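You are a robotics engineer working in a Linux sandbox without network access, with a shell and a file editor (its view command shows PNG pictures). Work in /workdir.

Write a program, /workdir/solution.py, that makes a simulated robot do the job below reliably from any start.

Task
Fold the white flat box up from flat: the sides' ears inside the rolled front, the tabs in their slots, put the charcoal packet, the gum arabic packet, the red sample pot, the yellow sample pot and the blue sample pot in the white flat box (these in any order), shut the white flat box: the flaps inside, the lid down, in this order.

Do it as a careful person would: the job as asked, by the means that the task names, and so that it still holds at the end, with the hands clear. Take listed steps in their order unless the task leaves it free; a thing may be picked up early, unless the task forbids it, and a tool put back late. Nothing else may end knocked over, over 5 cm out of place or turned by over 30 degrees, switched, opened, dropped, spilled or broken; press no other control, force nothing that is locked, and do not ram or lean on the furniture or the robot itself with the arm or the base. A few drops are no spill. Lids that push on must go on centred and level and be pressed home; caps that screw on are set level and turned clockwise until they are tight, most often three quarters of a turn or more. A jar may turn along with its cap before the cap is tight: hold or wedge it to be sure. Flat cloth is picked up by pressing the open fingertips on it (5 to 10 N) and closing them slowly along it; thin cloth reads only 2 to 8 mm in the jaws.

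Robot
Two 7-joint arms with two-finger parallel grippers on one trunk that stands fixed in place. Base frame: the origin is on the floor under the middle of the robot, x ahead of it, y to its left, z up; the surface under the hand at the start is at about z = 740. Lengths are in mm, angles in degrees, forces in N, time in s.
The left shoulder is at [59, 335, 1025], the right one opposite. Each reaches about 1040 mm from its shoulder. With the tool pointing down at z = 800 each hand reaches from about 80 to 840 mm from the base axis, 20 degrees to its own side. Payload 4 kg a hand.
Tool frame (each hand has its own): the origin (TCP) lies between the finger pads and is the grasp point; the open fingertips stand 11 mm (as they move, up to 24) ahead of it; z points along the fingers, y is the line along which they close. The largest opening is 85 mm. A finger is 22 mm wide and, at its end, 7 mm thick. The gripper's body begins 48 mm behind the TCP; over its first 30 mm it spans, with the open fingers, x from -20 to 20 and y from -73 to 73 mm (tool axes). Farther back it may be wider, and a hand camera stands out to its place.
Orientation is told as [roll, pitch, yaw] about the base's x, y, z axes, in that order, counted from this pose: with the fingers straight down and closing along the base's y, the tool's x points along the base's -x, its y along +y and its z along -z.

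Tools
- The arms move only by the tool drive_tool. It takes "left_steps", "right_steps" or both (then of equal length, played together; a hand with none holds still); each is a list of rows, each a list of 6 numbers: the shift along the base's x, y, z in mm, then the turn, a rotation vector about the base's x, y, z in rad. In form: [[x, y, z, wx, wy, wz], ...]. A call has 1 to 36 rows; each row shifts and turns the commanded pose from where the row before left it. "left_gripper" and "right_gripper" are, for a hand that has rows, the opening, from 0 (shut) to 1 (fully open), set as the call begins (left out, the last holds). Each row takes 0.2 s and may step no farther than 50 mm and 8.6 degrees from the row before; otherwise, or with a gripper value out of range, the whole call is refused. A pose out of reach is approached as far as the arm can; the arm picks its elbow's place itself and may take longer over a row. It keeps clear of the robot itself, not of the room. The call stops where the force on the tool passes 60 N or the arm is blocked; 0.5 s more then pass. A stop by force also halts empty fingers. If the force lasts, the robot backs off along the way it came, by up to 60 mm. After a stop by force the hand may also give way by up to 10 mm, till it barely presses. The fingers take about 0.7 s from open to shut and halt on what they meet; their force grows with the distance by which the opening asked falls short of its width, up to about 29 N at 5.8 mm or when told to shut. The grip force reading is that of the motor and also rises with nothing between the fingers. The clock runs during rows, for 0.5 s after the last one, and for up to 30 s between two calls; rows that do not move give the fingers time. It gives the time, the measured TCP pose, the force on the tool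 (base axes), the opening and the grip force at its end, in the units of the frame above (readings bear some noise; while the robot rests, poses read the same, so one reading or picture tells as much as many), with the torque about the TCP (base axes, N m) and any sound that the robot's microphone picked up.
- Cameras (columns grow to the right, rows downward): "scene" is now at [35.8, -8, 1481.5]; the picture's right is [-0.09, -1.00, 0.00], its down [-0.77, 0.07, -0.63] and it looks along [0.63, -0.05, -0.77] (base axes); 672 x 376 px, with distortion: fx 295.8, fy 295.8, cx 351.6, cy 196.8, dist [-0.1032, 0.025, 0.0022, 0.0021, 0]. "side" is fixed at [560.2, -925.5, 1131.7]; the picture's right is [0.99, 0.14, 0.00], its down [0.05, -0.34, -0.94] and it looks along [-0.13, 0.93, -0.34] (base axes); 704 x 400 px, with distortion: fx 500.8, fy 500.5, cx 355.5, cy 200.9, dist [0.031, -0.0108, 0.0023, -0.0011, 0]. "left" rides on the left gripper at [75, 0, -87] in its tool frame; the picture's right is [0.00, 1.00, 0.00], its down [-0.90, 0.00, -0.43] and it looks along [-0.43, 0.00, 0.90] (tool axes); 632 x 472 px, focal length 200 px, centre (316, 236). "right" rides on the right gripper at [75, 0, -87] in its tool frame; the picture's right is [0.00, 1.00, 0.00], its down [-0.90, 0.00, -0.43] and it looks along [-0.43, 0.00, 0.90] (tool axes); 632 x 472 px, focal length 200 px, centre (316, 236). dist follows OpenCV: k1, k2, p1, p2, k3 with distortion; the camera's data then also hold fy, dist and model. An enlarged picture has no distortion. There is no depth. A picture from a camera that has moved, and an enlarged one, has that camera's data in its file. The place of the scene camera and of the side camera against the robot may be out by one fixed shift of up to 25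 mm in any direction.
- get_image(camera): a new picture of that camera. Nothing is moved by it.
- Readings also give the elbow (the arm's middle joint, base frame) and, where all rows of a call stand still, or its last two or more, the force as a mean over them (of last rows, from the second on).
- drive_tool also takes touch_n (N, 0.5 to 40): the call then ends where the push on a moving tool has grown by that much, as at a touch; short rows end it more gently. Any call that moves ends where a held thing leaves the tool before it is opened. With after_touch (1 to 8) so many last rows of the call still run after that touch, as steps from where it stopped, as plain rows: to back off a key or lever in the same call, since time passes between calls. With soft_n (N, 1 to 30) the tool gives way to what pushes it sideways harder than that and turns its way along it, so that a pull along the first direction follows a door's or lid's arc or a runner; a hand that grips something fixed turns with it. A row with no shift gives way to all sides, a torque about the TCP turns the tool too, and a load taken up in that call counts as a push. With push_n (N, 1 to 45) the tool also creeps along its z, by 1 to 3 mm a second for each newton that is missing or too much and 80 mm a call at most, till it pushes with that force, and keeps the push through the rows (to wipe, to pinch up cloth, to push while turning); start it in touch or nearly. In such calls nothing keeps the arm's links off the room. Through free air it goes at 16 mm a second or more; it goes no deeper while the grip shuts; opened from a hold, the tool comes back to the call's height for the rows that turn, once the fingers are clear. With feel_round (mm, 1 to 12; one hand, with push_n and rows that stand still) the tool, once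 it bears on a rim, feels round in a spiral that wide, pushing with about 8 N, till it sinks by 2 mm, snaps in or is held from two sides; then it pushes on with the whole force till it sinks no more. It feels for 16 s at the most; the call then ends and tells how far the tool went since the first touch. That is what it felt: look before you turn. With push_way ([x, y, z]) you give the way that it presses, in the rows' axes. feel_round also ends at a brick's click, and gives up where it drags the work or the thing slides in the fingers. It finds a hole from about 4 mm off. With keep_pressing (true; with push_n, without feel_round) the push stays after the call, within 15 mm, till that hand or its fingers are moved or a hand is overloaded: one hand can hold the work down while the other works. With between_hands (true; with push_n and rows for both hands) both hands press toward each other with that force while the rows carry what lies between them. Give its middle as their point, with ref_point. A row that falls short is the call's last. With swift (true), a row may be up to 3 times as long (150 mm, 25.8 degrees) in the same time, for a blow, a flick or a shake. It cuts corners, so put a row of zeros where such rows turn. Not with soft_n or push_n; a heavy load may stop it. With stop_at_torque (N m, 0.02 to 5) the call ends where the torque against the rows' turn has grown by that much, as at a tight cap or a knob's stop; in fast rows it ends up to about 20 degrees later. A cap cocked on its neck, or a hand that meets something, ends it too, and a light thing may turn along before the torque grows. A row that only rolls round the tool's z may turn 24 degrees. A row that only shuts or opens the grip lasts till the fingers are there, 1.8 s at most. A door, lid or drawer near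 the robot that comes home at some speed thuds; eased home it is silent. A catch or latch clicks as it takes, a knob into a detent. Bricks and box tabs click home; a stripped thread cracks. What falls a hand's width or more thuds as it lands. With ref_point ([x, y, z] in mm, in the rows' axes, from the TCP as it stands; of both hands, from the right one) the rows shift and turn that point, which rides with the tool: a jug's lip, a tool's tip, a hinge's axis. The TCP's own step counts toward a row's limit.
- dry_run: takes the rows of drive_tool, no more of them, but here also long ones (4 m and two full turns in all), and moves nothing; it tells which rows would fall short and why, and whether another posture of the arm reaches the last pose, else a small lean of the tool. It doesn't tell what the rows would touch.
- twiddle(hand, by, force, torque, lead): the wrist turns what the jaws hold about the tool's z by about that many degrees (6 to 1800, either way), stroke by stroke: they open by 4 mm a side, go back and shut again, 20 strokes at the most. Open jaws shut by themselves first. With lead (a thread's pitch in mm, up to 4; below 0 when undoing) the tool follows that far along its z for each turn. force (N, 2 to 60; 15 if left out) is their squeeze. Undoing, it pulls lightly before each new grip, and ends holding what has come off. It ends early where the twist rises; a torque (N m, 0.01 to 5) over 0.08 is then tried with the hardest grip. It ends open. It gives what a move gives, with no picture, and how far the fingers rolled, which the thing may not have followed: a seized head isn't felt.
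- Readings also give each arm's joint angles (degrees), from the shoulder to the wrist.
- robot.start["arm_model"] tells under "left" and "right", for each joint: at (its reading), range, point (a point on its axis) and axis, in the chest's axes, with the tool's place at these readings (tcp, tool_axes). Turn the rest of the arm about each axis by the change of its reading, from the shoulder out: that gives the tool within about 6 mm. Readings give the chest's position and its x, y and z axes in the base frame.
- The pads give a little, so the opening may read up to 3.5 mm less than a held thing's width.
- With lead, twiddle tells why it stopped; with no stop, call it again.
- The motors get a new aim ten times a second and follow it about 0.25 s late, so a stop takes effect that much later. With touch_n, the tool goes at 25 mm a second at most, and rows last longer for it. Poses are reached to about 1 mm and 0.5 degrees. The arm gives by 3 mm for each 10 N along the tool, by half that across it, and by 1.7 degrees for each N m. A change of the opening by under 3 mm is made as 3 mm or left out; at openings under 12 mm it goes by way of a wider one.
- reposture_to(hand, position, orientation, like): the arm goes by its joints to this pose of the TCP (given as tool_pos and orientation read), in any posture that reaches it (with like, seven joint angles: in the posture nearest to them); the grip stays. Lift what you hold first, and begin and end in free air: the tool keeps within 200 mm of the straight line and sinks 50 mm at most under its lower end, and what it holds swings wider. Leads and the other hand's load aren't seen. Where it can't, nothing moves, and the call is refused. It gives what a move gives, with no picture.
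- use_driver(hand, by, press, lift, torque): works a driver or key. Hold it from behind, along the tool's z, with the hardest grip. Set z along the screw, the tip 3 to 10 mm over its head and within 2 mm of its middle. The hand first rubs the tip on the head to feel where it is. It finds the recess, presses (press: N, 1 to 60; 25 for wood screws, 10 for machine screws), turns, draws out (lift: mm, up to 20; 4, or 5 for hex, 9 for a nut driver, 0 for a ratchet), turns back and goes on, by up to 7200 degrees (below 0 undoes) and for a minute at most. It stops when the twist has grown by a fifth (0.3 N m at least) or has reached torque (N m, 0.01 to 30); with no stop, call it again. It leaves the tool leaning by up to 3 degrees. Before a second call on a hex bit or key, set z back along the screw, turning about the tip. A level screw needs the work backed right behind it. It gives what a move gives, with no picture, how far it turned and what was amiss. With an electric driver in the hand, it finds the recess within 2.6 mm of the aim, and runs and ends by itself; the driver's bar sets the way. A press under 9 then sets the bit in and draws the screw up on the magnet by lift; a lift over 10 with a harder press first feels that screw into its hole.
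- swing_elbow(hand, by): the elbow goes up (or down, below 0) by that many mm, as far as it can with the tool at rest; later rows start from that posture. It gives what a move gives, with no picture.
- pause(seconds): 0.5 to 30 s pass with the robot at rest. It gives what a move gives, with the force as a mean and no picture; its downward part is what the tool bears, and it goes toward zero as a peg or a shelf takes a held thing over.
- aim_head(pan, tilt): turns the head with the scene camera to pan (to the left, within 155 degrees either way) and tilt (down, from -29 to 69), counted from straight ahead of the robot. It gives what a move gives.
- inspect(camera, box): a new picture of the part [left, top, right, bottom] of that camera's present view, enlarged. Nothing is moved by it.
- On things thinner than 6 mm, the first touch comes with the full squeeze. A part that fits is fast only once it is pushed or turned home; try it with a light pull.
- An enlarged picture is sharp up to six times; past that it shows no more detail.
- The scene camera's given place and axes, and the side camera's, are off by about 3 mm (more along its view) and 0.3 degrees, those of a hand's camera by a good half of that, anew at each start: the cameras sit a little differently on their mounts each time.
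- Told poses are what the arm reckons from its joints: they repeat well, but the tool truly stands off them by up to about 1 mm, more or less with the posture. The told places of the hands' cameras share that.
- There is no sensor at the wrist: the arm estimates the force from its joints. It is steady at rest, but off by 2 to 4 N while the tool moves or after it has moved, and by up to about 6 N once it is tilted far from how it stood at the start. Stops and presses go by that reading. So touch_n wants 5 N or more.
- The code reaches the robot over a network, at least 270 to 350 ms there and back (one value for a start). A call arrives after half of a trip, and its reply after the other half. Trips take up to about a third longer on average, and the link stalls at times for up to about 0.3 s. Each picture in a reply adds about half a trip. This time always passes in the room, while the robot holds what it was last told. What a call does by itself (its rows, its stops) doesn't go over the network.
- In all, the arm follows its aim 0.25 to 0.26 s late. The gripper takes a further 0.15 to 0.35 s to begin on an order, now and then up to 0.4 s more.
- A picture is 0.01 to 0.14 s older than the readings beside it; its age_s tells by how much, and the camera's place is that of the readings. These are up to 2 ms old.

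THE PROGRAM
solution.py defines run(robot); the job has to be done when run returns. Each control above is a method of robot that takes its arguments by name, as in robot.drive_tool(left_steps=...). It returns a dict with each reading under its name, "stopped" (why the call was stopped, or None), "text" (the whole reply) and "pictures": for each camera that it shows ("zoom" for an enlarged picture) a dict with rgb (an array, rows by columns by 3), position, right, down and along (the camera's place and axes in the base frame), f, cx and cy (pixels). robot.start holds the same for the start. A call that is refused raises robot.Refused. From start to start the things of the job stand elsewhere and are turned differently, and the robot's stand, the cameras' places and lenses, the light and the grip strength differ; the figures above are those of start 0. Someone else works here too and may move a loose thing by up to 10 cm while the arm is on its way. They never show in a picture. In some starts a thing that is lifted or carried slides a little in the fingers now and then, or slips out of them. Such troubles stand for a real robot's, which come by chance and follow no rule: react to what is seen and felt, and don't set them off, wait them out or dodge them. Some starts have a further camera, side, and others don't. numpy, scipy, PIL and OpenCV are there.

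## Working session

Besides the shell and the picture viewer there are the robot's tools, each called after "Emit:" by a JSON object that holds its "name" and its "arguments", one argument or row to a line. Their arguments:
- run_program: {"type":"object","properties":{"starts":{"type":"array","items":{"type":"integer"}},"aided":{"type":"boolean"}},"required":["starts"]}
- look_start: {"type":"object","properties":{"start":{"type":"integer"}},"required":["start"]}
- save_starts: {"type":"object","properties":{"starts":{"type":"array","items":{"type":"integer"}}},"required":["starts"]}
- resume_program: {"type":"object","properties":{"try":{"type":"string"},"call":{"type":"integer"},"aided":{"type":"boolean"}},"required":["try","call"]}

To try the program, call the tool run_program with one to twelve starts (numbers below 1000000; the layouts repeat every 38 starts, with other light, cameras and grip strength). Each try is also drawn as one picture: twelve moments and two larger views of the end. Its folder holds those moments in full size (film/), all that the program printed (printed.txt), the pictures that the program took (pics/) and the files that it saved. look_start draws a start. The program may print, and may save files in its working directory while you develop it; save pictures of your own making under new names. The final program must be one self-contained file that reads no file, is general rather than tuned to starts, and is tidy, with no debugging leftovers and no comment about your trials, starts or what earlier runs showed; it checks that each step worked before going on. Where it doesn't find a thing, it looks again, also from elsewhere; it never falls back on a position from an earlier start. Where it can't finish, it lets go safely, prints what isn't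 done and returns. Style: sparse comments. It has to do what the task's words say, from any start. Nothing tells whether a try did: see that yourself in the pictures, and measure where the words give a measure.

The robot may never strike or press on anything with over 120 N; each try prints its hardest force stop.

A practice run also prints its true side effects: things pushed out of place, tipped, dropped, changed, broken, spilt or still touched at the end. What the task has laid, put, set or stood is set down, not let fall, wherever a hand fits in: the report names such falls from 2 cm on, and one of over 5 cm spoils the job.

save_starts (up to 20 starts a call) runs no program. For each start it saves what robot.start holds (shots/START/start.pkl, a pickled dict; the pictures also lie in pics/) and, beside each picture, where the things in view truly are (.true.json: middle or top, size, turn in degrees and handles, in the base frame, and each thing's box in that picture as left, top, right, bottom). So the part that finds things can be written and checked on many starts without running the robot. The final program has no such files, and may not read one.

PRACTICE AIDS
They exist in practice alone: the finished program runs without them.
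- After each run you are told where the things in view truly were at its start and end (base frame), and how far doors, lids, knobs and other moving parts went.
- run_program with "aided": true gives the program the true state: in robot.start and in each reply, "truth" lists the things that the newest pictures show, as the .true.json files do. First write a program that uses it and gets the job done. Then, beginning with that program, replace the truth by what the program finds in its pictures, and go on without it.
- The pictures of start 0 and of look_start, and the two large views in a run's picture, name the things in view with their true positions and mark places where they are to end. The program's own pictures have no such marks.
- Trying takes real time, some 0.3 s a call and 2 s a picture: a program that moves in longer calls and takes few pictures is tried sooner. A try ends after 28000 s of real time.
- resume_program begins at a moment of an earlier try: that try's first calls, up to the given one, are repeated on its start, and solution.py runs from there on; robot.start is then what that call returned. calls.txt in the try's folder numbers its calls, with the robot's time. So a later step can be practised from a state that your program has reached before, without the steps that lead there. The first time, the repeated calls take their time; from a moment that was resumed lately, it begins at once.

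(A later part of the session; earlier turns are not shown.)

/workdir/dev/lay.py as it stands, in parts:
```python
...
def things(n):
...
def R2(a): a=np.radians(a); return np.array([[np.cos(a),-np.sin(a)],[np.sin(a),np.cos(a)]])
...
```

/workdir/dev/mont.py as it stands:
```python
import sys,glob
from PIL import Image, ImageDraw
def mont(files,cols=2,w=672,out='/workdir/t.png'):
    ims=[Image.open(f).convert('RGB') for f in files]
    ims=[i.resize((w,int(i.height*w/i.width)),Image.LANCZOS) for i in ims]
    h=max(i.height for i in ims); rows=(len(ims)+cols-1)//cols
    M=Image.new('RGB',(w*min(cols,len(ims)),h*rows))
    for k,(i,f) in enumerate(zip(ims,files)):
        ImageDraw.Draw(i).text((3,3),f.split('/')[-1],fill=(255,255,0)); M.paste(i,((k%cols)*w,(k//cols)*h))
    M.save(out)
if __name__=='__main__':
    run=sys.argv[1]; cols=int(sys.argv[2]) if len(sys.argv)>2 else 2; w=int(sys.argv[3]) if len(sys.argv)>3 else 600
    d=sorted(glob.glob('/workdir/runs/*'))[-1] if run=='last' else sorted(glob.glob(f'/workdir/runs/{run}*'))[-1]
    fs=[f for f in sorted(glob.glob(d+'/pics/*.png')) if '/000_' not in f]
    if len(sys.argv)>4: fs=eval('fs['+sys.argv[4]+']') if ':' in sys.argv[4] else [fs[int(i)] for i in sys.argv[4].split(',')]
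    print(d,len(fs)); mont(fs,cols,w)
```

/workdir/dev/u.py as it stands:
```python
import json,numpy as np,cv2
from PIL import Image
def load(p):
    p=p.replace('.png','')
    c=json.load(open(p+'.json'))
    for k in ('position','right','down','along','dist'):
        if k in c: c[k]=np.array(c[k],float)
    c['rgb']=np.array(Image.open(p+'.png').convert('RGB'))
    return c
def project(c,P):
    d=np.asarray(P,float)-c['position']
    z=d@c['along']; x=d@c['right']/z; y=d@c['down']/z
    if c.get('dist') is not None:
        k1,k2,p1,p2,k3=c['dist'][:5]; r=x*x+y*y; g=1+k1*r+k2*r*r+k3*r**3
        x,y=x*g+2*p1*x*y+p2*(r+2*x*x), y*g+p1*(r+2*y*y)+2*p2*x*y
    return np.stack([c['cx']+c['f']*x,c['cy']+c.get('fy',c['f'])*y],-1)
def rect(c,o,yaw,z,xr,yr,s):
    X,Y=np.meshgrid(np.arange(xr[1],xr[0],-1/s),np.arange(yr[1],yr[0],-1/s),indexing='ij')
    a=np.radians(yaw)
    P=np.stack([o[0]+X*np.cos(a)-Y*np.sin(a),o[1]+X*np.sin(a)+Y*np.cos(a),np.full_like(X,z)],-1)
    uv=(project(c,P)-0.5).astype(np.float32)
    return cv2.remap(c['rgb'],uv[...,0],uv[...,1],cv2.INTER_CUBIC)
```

```bash
cd /workdir; cat > /tmp/a.py <<'E'
import sys; sys.path.insert(0,'dev')
from lay import *
import pickle
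for n in range(38):
    T=things(n); b=T['white flat box']
    s=pickle.load(open(f'shots/{n}/start.pkl','rb'))
    P=[t['centre'] for k,t in T.items() if k.startswith('sample')]
    d=lambda c,y:np.hypot(c[0]-59,c[1]-y)
    c=T['charcoal packet']; g=T['gum arabic packet']
    print(n,'pots',['%.0f'%d(p,335) for p in P],'ch',c['centre'][:2],'%.0f'%d(c['centre'],-335),c['yaw'],'gum',g['centre'][:2],'%.0f'%d(g['centre'],-335),g['yaw'],'L',np.round(s['left_tool_pos']),'R',np.round(s['right_tool_pos']),s['head pan, tilt'],'side' in s['pictures'])
print(s.keys()); print(s['text'])
E
python3 /tmp/a.py
```

```text
0 pots ['670', '592', '514'] ch [639.0, -393.0] 583 -88.0 gum [534.0, -397.0] 479 -88.0 L [516. 169. 983.] R [ 490. -236.  983.] [-4.9, 50.8] True
1 pots ['657', '578', '498'] ch [663.0, -300.0] 605 -82.0 gum [559.0, -313.0] 500 -82.0 L [542. 424. 993.] R [ 520. -157. 1030.] [3.2, 50.1] True
2 pots ['526', '451', '379'] ch [529.0, -405.0] 475 -85.0 gum [424.0, -414.0] 373 -85.0 L [ 507.  197. 1017.] R [ 432. -157. 1056.] [-9.9, 58.8] True
3 pots ['616', '536', '456'] ch [620.0, -310.0] 562 -89.0 gum [515.0, -312.0] 457 -89.0 L [ 436.  324. 1083.] R [ 537.  -84. 1023.] [7.6, 53.1] True
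4 pots ['638', '558', '478'] ch [618.0, -368.0] 560 -53.0 gum [534.0, -431.0] 485 -53.0 L [ 494.  226. 1001.] R [ 444. -118. 1069.] [0.1, 52.4] True
5 pots ['626', '547', '468'] ch [609.0, -417.0] 556 -99.0 gum [505.0, -401.0] 451 -99.0 L [ 511.  187. 1021.] R [ 509. -192. 1015.] [-9.8, 53.7] True
6 pots ['642', '563', '483'] ch [685.0, -416.0] 631 -50.0 gum [605.0, -483.0] 566 -50.0 L [ 511.  185. 1017.] R [ 436. -146. 1070.] [-2.0, 51.1] True
7 pots ['668', '589', '508'] ch [726.0, -381.0] 669 -69.0 gum [628.0, -419.0] 575 -69.0 L [ 501.  211. 1033.] R [ 513. -180. 1003.] [-0.5, 51.2] True
8 pots ['708', '629', '549'] ch [670.0, -319.0] 611 -97.0 gum [566.0, -306.0] 508 -97.0 L [348. 708. 988.] R [ 530. -122.  998.] [0.8, 50.4] True
9 pots ['627', '549', '473'] ch [628.0, -253.0] 575 -99.0 gum [524.0, -236.0] 475 -99.0 L [ 466.  406. 1062.] R [ 374.  -34. 1064.] [10.9, 52.5] True
10 pots ['531', '462', '398'] ch [544.0, -397.0] 489 -78.0 gum [441.0, -419.0] 391 -78.0 L [ 479.  255. 1004.] R [ 495. -226. 1046.] [1.1, 56.3] True
11 pots ['603', '523', '443'] ch [618.0, -288.0] 561 -84.0 gum [513.0, -299.0] 455 -84.0 L [ 460.  289. 1040.] R [ 537.  -80. 1010.] [-0.8, 55.1] True
12 pots ['557', '478', '400'] ch [574.0, -411.0] 521 -86.0 gum [470.0, -419.0] 419 -86.0 L [ 514.  176. 1028.] R [ 516. -173. 1036.] [-10.7, 57.1] True
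13 pots ['578', '534', '500'] ch [705.0, -512.0] 670 -141.0 gum [639.0, -431.0] 588 -141.0 L [ 485.  245. 1032.] R [ 517. -168. 1011.] [-3.3, 49.8] True
14 pots ['583', '537', '498'] ch [663.0, -372.0] 605 -45.0 gum [589.0, -446.0] 541 -45.0 L [508. 270. 988.] R [ 443. -123. 1061.] [-2.0, 50.2] True
15 pots ['576', '497', '417'] ch [603.0, -403.0] 548 -92.0 gum [498.0, -399.0] 444 -92.0 L [ 504.  204. 1010.] R [ 430. -162. 1073.] [-6.3, 53.8] True
16 pots ['703', '635', '570'] ch [675.0, -295.0] 617 -89.0 gum [570.0, -297.0] 512 -89.0 L [ 462.  286. 1033.] R [ 452.  -85. 1066.] [0.4, 49.3] True
17 pots ['683', '603', '523'] ch [644.0, -244.0] 592 -90.0 gum [539.0, -244.0] 489 -90.0 L [ 440.  319. 1078.] R [ 445. -115. 1075.] [7.7, 50.3] True
18 pots ['627', '567', '513'] ch [665.0, -288.0] 608 -74.0 gum [564.0, -318.0] 505 -74.0 L [ 481.  403. 1015.] R [536. -94. 998.] [3.7, 53.9] True
19 pots ['691', '612', '533'] ch [693.0, -307.0] 635 -88.0 gum [588.0, -311.0] 530 -88.0 L [ 455.  298. 1034.] R [ 534. -101.  988.] [6.4, 49.8] True
20 pots ['579', '501', '423'] ch [582.0, -302.0] 524 -81.0 gum [479.0, -320.0] 420 -81.0 L [ 473.  267. 1034.] R [ 537.  -82. 1013.] [-1.5, 55.3] True
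21 pots ['565', '485', '407'] ch [519.0, -320.0] 460 -46.0 gum [443.0, -392.0] 388 -46.0 L [549. 303. 989.] R [ 526. -138.  982.] [-3.6, 56.1] True
22 pots ['550', '470', '391'] ch [561.0, -457.0] 517 -143.0 gum [498.0, -373.0] 441 -143.0 L [489. 237. 993.] R [ 498. -218.  994.] [-10.3, 56.4] True
23 pots ['557', '513', '478'] ch [626.0, -380.0] 569 -51.0 gum [544.0, -445.0] 497 -51.0 L [ 493.  229. 1019.] R [ 512. -182. 1032.] [0.7, 52.1] True
24 pots ['634', '554', '474'] ch [629.0, -349.0] 570 -82.0 gum [525.0, -363.0] 467 -82.0 L [ 530.  336. 1005.] R [ 510. -189.  985.] [1.8, 51.3] True
25 pots ['572', '506', '445'] ch [608.0, -454.0] 562 -82.0 gum [504.0, -469.0] 465 -82.0 L [503. 206. 981.] R [ 488. -238. 1029.] [-13.0, 56.3] True
26 pots ['693', '613', '533'] ch [689.0, -302.0] 631 -96.0 gum [584.0, -292.0] 527 -96.0 L [ 468.  276. 1047.] R [ 526. -141. 1022.] [14.8, 37.8] True
27 pots ['631', '553', '474'] ch [730.0, -342.0] 671 -107.0 gum [630.0, -311.0] 572 -107.0 L [ 470.  369. 1078.] R [ 531. -117. 1001.] [2.8, 49.5] True
28 pots ['713', '633', '553'] ch [671.0, -266.0] 616 -93.0 gum [567.0, -261.0] 513 -93.0 L [ 491.  390. 1038.] R [ 375.  -34. 1053.] [8.0, 50.1] True
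29 pots ['660', '582', '505'] ch [623.0, -420.0] 570 -102.0 gum [520.0, -397.0] 465 -102.0 L [ 498.  217. 1017.] R [ 434. -150. 1061.] [-7.1, 53.2] True
30 pots ['669', '590', '510'] ch [677.0, -263.0] 622 -94.0 gum [572.0, -255.0] 519 -94.0 L [ 504.  373. 1011.] R [ 456.  -56. 1002.] [5.6, 50.1] True
31 pots ['650', '573', '498'] ch [667.0, -247.0] 614 -87.0 gum [562.0, -253.0] 510 -87.0 L [ 484.  325. 1014.] R [ 532. -112. 1015.] [12.1, 51.4] True
32 pots ['619', '542', '468'] ch [697.0, -454.0] 649 -68.0 gum [599.0, -492.0] 562 -68.0 L [ 492.  230. 1058.] R [ 511. -184. 1032.] [-12.2, 62.5] True
33 pots ['654', '575', '495'] ch [625.0, -499.0] 589 -126.0 gum [540.0, -437.0] 492 -126.0 L [486. 246. 990.] R [ 436. -148. 1083.] [-7.0, 50.8] True
34 pots ['670', '590', '509'] ch [621.0, -356.0] 562 -99.0 gum [517.0, -339.0] 458 -99.0 L [ 490.  236. 1020.] R [ 504. -202. 1034.] [1.2, 49.9] True
35 pots ['617', '555', '499'] ch [688.0, -440.0] 638 -57.0 gum [600.0, -497.0] 565 -57.0 L [ 426.  173. 1078.] R [ 513. -178.  996.] [-8.2, 52.5] True
36 pots ['585', '506', '426'] ch [614.0, -364.0] 556 -25.0 gum [569.0, -459.0] 525 -25.0 L [ 490.  234. 1017.] R [ 445. -116. 1053.] [-7.3, 53.4] True
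37 pots ['539', '461', '383'] ch [570.0, -307.0] 512 -88.0 gum [465.0, -311.0] 407 -88.0 L [ 513.  362. 1024.] R [ 454.  -71. 1018.] [-0.4, 56.9] True
dict_keys(['stopped', 'text', 'clock', 'left_tool_pos', 'left_orientation', 'left_contact_force', 'left_moment', 'left_grip_width', 'left_finger_force', 'left_joint angles', 'left_elbow', 'right_tool_pos', 'right_orientation', 'right_contact_force', 'right_moment', 'right_grip_width', 'right_finger_force', 'right_joint angles', 'right_elbow', 'chest position', 'chest axes', 'head pan, tilt', 'pictures', 'arm_model'])
clock: 0.0
left_tool_pos: [512.8, 362.1, 1023.7]
left_orientation: [0.0, -0.2, 0.0]
left_contact_force: [0.0, 0.0, 0.0]
left_moment: [0.0, 0.0, 0.0]
left_grip_width: 85.1
left_finger_force: 0.1
left_joint angles: [28.2, 25.4, 49.4, 85.9, -19.5, 77.4, -157.3]
left_elbow: [227.2, 249.1, 1403.0]
right_tool_pos: [454.0, -71.1, 1018.4]
right_orientation: [0.0, 0.0, 0.1]
right_contact_force: [0.0, 0.0, 0.0]
right_moment: [0.0, 0.0, 0.0]
right_grip_width: 85.1
right_finger_force: 0.1
right_joint angles: [14.8, 26.4, -28.9, 80.9, 12.8, 75.9, 135.8]
right_elbow: [239.9, -289.1, 1403.1]
chest position: [-0.2, -0.1, 1024.9]
chest axes: [[1.0, 0.0, 0.0], [0.0, 1.0, 0.0], [0.0, 0.0, 1.0]]
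head pan, tilt: [-0.4, 56.9]
```

```bash
cd /workdir; cat > /tmp/a.py <<'E'
import sys; sys.path.insert(0,'dev')
from u import *
ims=[]
for n in (3,8,13,19,22,26,29,32):
    c=load(f'shots/{n}/pics/000_scene')
    im=rect(c,(0,0),0,740,(150,1050),(-800,800),0.5)
    ims.append(im)
M=np.vstack([np.hstack(ims[i:i+2]) for i in range(0,8,2)])
Image.fromarray(M).save('t.png')
E
python3 /tmp/a.py; cat shots/0/pics/000_scene.json; echo; cat runs/043_start36/pics/254_zoom.json; ls runs/034_start36/pics runs/040_start36/pics
```

```text
{"position": [35.8, -8.0, 1481.5], "right": [-0.0862, -0.9963, 0.0], "down": [-0.7717, 0.0668, -0.6324], "along": [0.6301, -0.0545, -0.7746], "f": 295.8, "cx": 351.6, "cy": 196.8, "fy": 295.8, "dist": [-0.1032, 0.025, 0.0022, 0.0021, 0], "model": "radial", "age_s": 0.113}
{"position": [985.9, 643.9, 1164.0], "right": [-0.7212, 0.6927, 0.0], "down": [0.2786, 0.29, -0.9156], "along": [-0.6342, -0.6603, -0.4021], "f": 1793.5, "cx": 569.5, "cy": 98.9, "age_s": 0.078}runs/034_start36/pics:
105_scene.json
105_scene.png

runs/040_start36/pics:
126_scene.json
126_scene.png
171_scene.json
171_scene.png
173_scene.json
173_scene.png
214_side.json
214_side.png
215_zoom.json
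215_zoom.png
225_scene.json
225_scene.png
```

View /workdir/t.png

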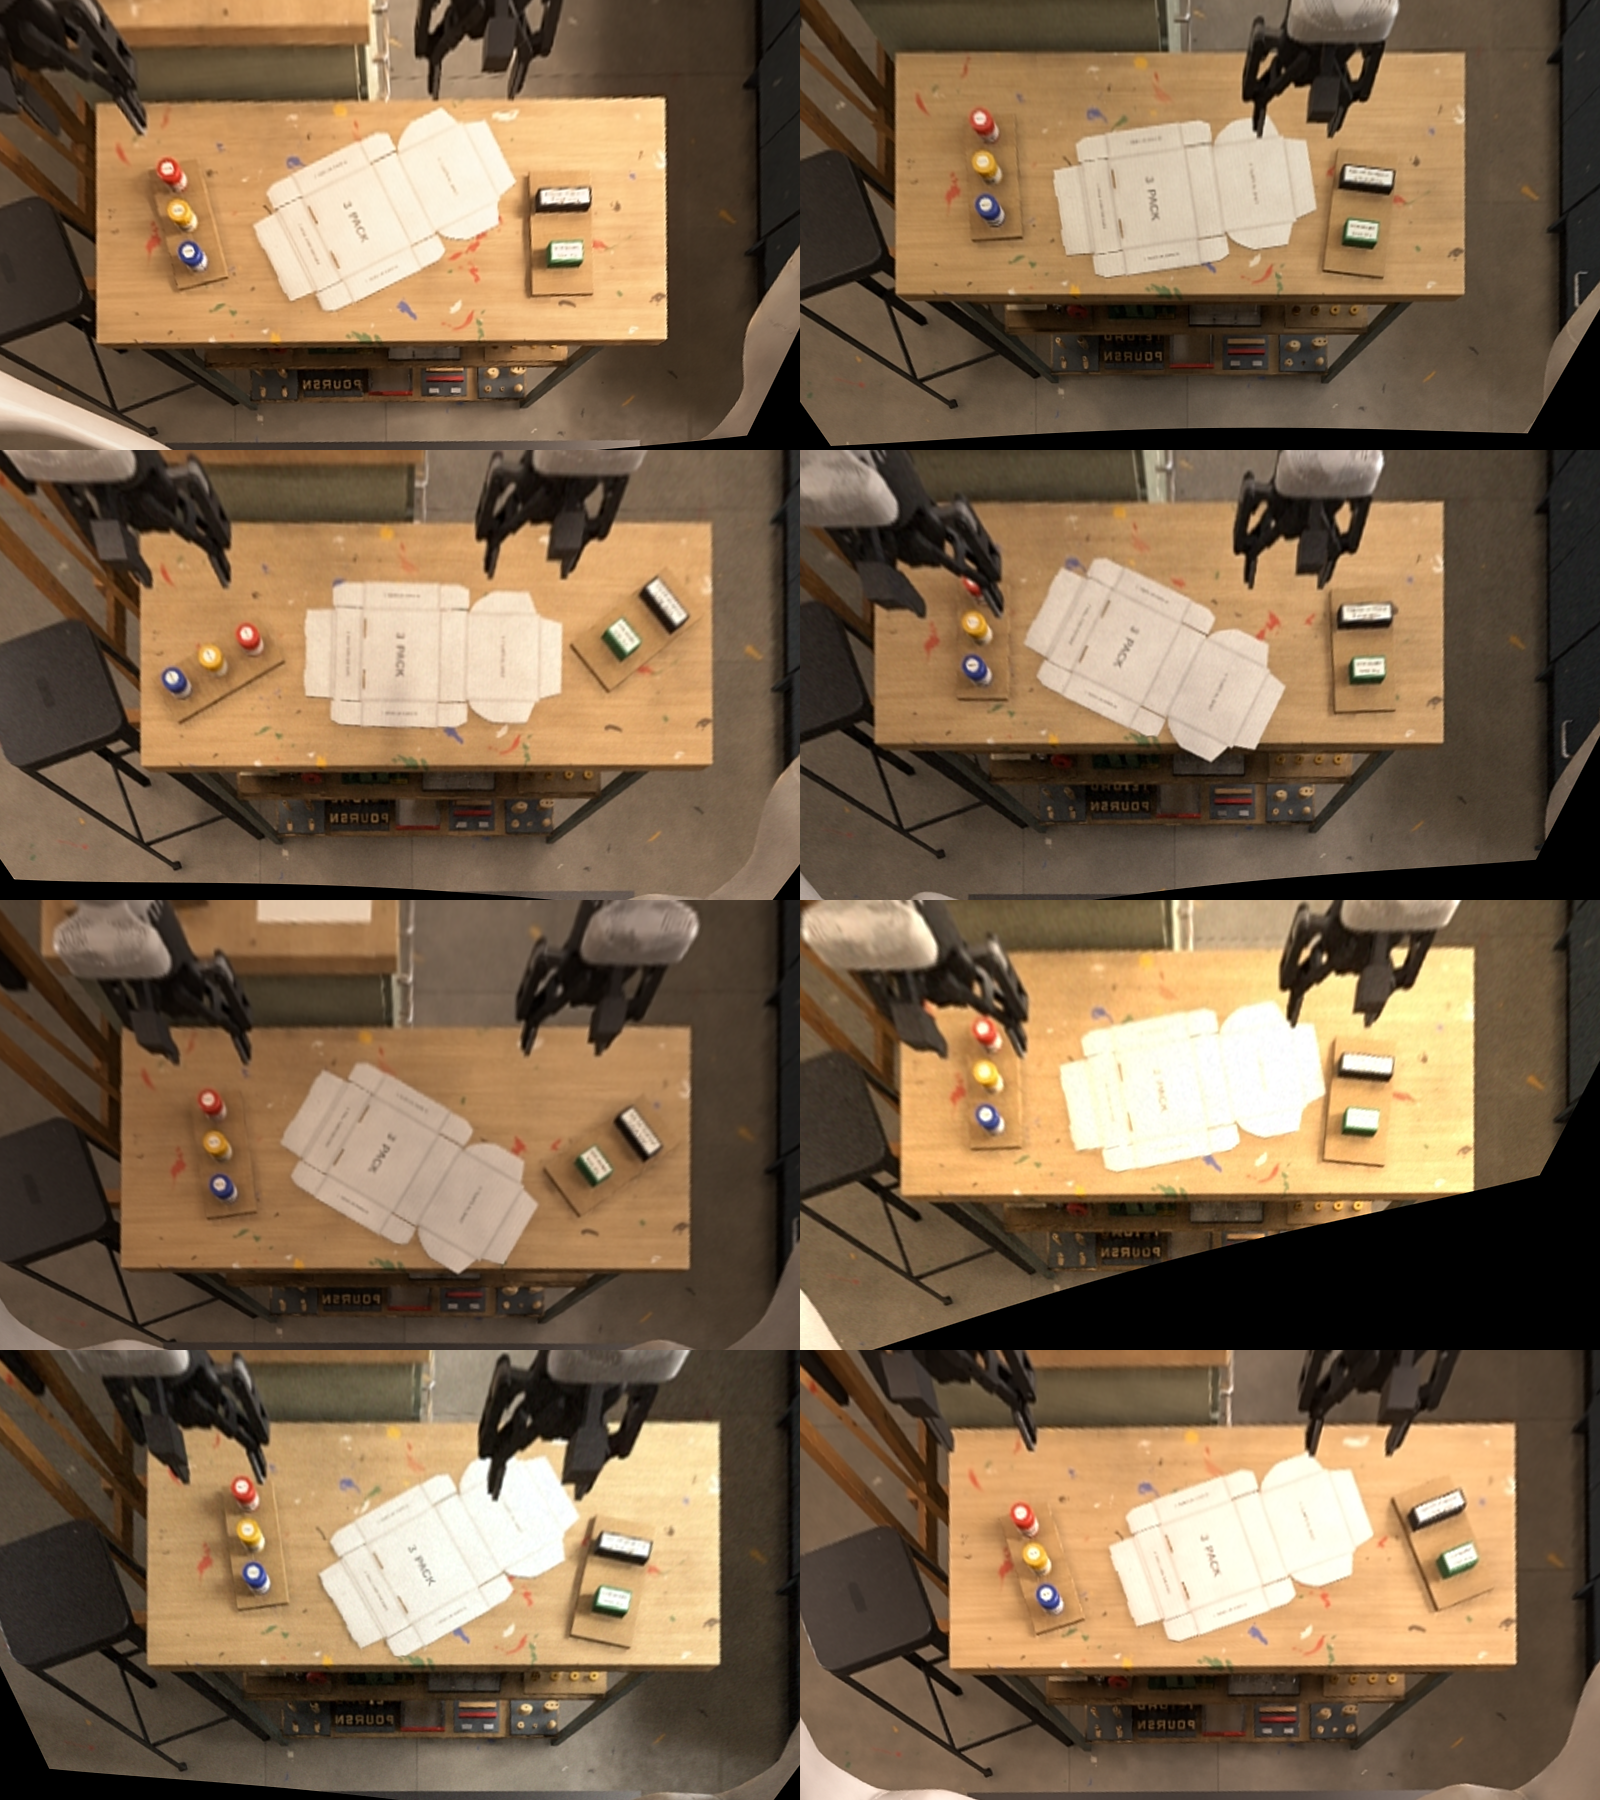

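```bash
cd /workdir; python3 - <<'E'
import sys; sys.path.insert(0,'dev')
from lay import *
T=things(15); b=T['white flat box']; a=b['yaw']-180
for k,t in T.items():
    q=(np.array(t['centre'][:2])-b['centre'][:2])@R2(a)
    print(k,np.round(q,1),t['centre'][2],{x:y for x,y in t.items() if x not in('name','centre','box')})
print({things(n)['white flat box']['centre'][2] for n in range(38)})
E
python3 - <<'E'
import sys; sys.path.insert(0,'/workdir/dev')
from mont import mont
from PIL import Image
fs=[]
for i,f in enumerate(['runs/034_start36/pics/105_scene.png','runs/040_start36/pics/126_scene.png','runs/040_start36/pics/173_scene.png','runs/043_start36/pics/253_scene.png']):
    Image.open('/workdir/'+f).crop((180,110,480,280)).save(f'/tmp/c{i}.png'); fs.append(f'/tmp/c{i}.png')
mont(fs+['/workdir/runs/040_start36/pics/215_zoom.png','/workdir/runs/043_start36/pics/238_zoom.png'],2,700)
E
```

```text
white flat box [0. 0.] 741.0 {'size': [178.0, 153.0, 3.0], 'yaw': -179.0, 'tilt': 0, 'foot_top_z': [740.0, 743.0]}
charcoal packet [  46.2 -387.9] 757.0 {'size': [100.0, 34.0, 18.0], 'yaw': -92.0, 'tilt': 0, 'foot_top_z': [748.0, 766.0]}Traceback (most recent call last):
  File "<stdin>", line 5, in <module>
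KeyError: 'centre'
```

View /workdir/t.png

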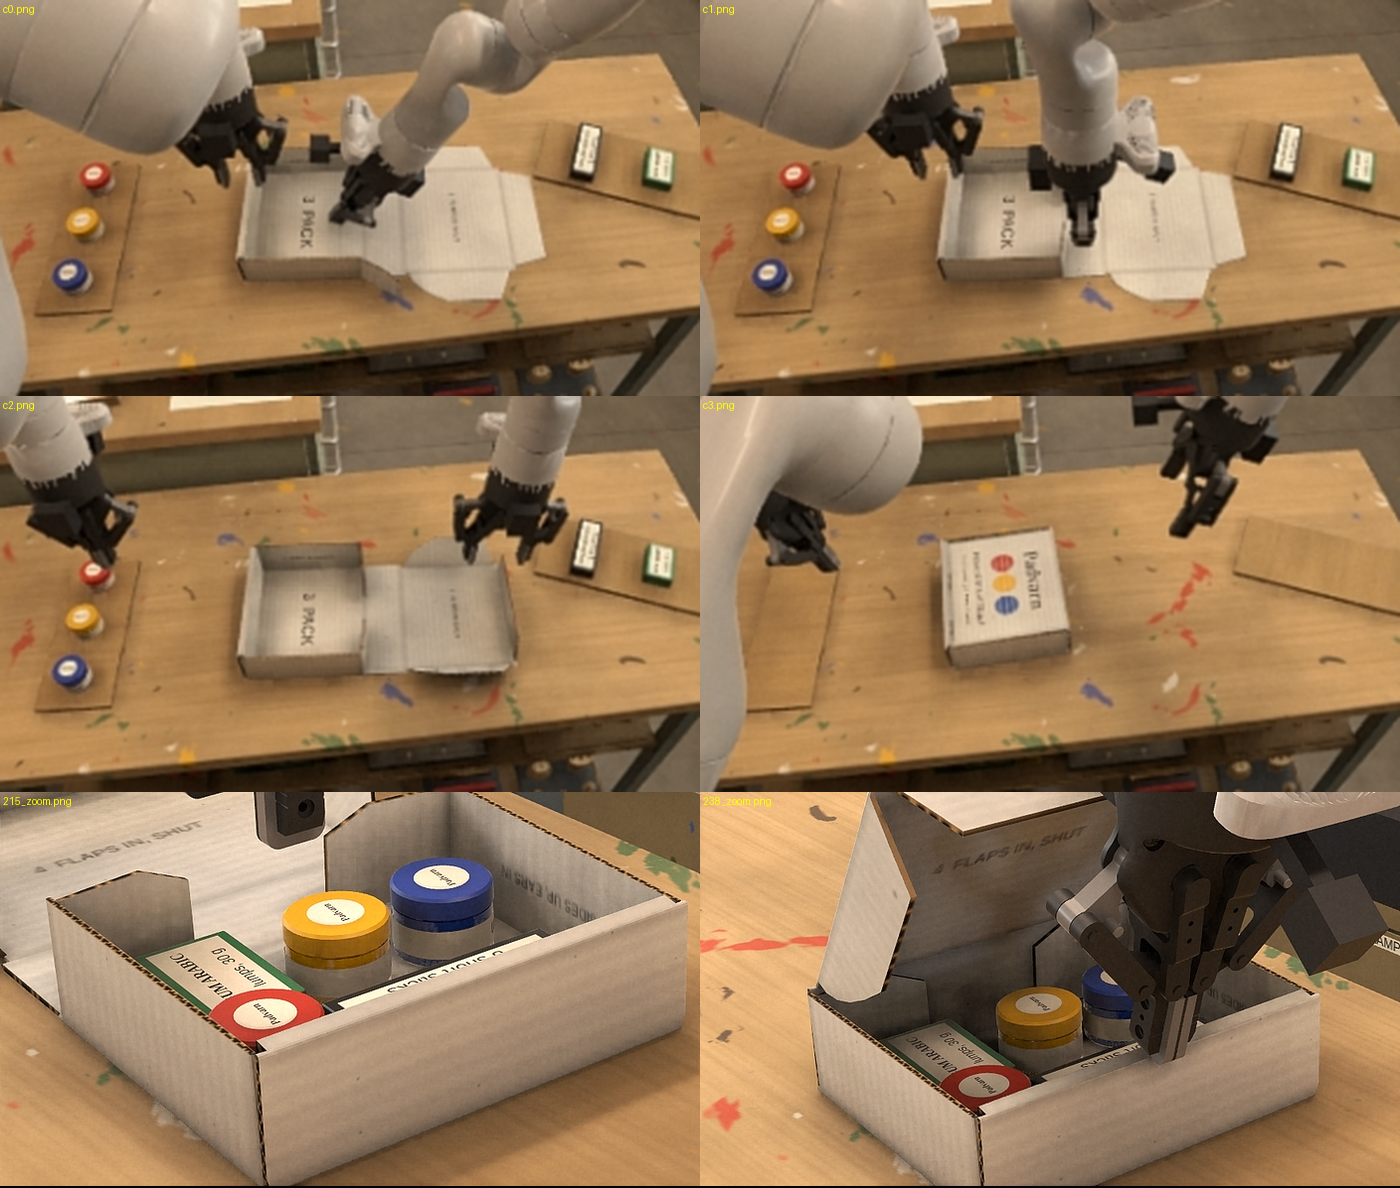

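```bash
cd /workdir; python3 - <<'E'
import sys; sys.path.insert(0,'dev')
from lay import *
T=things(15); b=T['white flat box']; a=b['yaw']-180
for k,t in T.items():
    if 'centre' not in t: print(k,t); continue
    q=(np.array(t['centre'][:2])-b['centre'][:2])@R2(a)
    print(k,np.round(q,1),t['centre'][2],{x:y for x,y in t.items() if x not in('name','centre','box')})
print({things(n)['white flat box']['centre'][2] for n in range(38)})
E
cat runs/040_start36/calls.txt | tail -5; python3 -c "
import pickle;s=pickle.load(open('/workdir/shots/15/start.pkl','rb'));print(s['arm_model']);print({k:(v.shape if hasattr(v,'shape') and v.ndim==3 else v) for k,v in s['pictures']['scene'].items()})"
```

```text
white flat box [0. 0.] 741.0 {'size': [178.0, 153.0, 3.0], 'yaw': -179.0, 'tilt': 0, 'foot_top_z': [740.0, 743.0]}
charcoal packet [  46.2 -387.9] 757.0 {'size': [100.0, 34.0, 18.0], 'yaw': -92.0, 'tilt': 0, 'foot_top_z': [748.0, 766.0]}
inside {'name': 'white flat box inside', 'top': [550.0, -18.0, 743.0], 'size': [151.0, 116.0], 'yaw': -179.0}
gum arabic packet [ -58.7 -382. ] 758.0 {'size': [62.0, 40.0, 20.0], 'yaw': -92.0, 'tilt': 0, 'foot_top_z': [748.0, 768.0]}
sample pot[634.0, 295.0, 763.0] [ 89.4 309.5] 763.0 {'size': [41.0, 41.0, 31.0], 'yaw': -90.0, 'tilt': 0, 'foot_top_z': [748.0, 779.0]}
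sample pot[554.0, 295.0, 763.0] [  9.4 310.9] 763.0 {'size': [41.0, 41.0, 31.0], 'yaw': -90.0, 'tilt': 0, 'foot_top_z': [748.0, 779.0]}
sample pot[474.0, 294.0, 763.0] [-70.6 311.3] 763.0 {'size': [41.0, 41.0, 31.0], 'yaw': -90.0, 'tilt': 0, 'foot_top_z': [748.0, 779.0]}
inner wall [ -0.2 160. ] 741.0 {'handles': [[547.0, 161.0, 741.0]], 'moves': 'turns', 'axis': [1.0, 0.02, 0.0], 'pivot': [547.0, 118.0, 741.0], 'now': -0.0, 'shut_open': [90.0, 0.0]}
jar board [  9.4 310.9] 744.0 {'size': [100.0, 240.0, 8.0], 'yaw': -90.0, 'tilt': 0, 'foot_top_z': [740.0, 748.0]}
wall top [ -0.7 131. ] 741.0 {'moves': 'turns', 'axis': [1.0, 0.02, 0.0], 'pivot': [548.0, 112.0, 741.0], 'now': -0.0, 'shut_open': [90.0, 0.0]}
front wall [ -0.2 102. ] 741.0 {'moves': 'turns', 'axis': [1.0, 0.02, 0.0], 'pivot': [548.0, 61.0, 741.0], 'now': -0.0, 'shut_open': [90.0, 0.0]}
right front ear [-115.2  103. ] 741.0 {'handles': [[437.0, 107.0, 741.0]], 'moves': 'turns', 'axis': [1.0, 0.02, 0.0], 'pivot': [433.0, 55.0, 741.0], 'now': -0.0, 'shut_open': [90.0, 0.0]}
left front ear [113.8 103. ] 741.0 {'handles': [[652.0, 111.0, 741.0]], 'moves': 'turns', 'axis': [1.0, 0.02, 0.0], 'pivot': [664.0, 59.0, 741.0], 'now': -0.0, 'shut_open': [90.0, 0.0]}
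right back ear [-114.8 -102. ] 741.0 {'handles': [[442.0, -142.0, 741.0]], 'moves': 'turns', 'axis': [-1.0, -0.02, 0.0], 'pivot': [436.0, -91.0, 741.0], 'now': 0.0, 'shut_open': [90.0, 0.0]}
right lid wing [-104.5 -202.2] 741.0 {'handles': [[434.0, -232.0, 741.0]], 'moves': 'turns', 'axis': [-0.02, 1.0, 0.0], 'pivot': [469.0, -217.0, 741.0], 'now': 0.0, 'shut_open': [90.0, 0.0]}
right side [-115.    0.] 741.0 {'moves': 'turns', 'axis': [-0.02, 1.0, 0.0], 'pivot': [461.0, -17.0, 741.0], 'now': 0.0, 'shut_open': [90.0, 0.0]}
goods board [  -6.2 -385. ] 757.5 {'size': [120, 240, 8], 'yaw': -92.0}
{741.0}
179 385.1 s drive_tool
180 389.1 s drive_tool
181 391.8 s drive_tool
182 395.8 s drive_tool
183 396.1 s get_image
{'left': {'at': [-8.3, 27.14, -37.45, 83.87, 16.7, 74.63, 149.45], 'range': [[-175.0, 175.0], [-126.0, 126.0], [-175.0, 175.0], [2.0, 145.0], [-175.0, 175.0], [-117.0, 117.0], [-175.0, 175.0]], 'point': [[60.0, 330.0, -128.4], [59.2, 335.3, 0.0], [153.3, 355.5, 187.2], [245.5, 363.8, 376.2], [416.0, 256.2, 322.7], [503.8, 204.2, 294.7], [503.7, 204.0, 127.2]], 'axis': [[0.0, 0.0, -1.0], [-0.1443, 0.9895, 0.0], [0.4513, 0.0658, 0.8899], [0.4209, 0.8637, -0.2773], [0.8306, -0.4898, -0.265], [0.508, 0.8614, -0.0002], [-0.0002, -0.0002, -1.0]], 'slides': [False, False, False, False, False, False, False], 'tcp': [503.7, 204.0, -14.8], 'tool_axes': [[-1.0, -0.0003, 0.0002], [-0.0003, 1.0, -0.0002], [-0.0002, -0.0002, -1.0]]}, 'right': {'at': [-7.81, 18.26, -44.37, 85.18, 12.79, 81.75, 143.04], 'range': [[-175.0, 175.0], [-126.0, 126.0], [-175.0, 175.0], [2.0, 145.0], [-175.0, 175.0], [-117.0, 117.0], [-175.0, 175.0]], 'point': [[60.0, -330.0, -128.4], [59.3, -335.3, 0.0], [123.7, -350.6, 199.8], [185.4, -354.5, 401.0], [346.7, -225.4, 372.5], [430.4, -162.3, 357.3], [430.3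, -162.1, 189.9]], 'axis': [[0.0, 0.0, 1.0], [0.1359, 0.9907, 0.0], [-0.3104, 0.0426, -0.9497], [-0.5607, 0.7985, 0.2191], [-0.791, -0.5948, 0.1433], [-0.601, 0.7993, -0.0001], [-0.0001, 0.0, 1.0]], 'slides': [False, False, False, False, False, False, False], 'tcp': [430.4, -162.1, 47.8], 'tool_axes': [[-1.0, 0.0003, -0.0001], [0.0003, 1.0, 0.0], [0.0001, 0.0, -1.0]]}}
{'position': array([  31.7,   -9.6, 1476.8]), 'right': array([-0.1091, -0.994 ,  0.    ]), 'down': array([-0.8017,  0.088 , -0.5912]), 'along': array([ 0.5877, -0.0645, -0.8065]), 'f': 275.5, 'cx': 351.6, 'cy': 196.8, 'fy': 275.5, 'dist': array([-0.1032,  0.025 ,  0.0022,  0.0021,  0.    ]), 'model': 'radial', 'age_s': 0.027, 'rgb': (376, 672, 3)}
```

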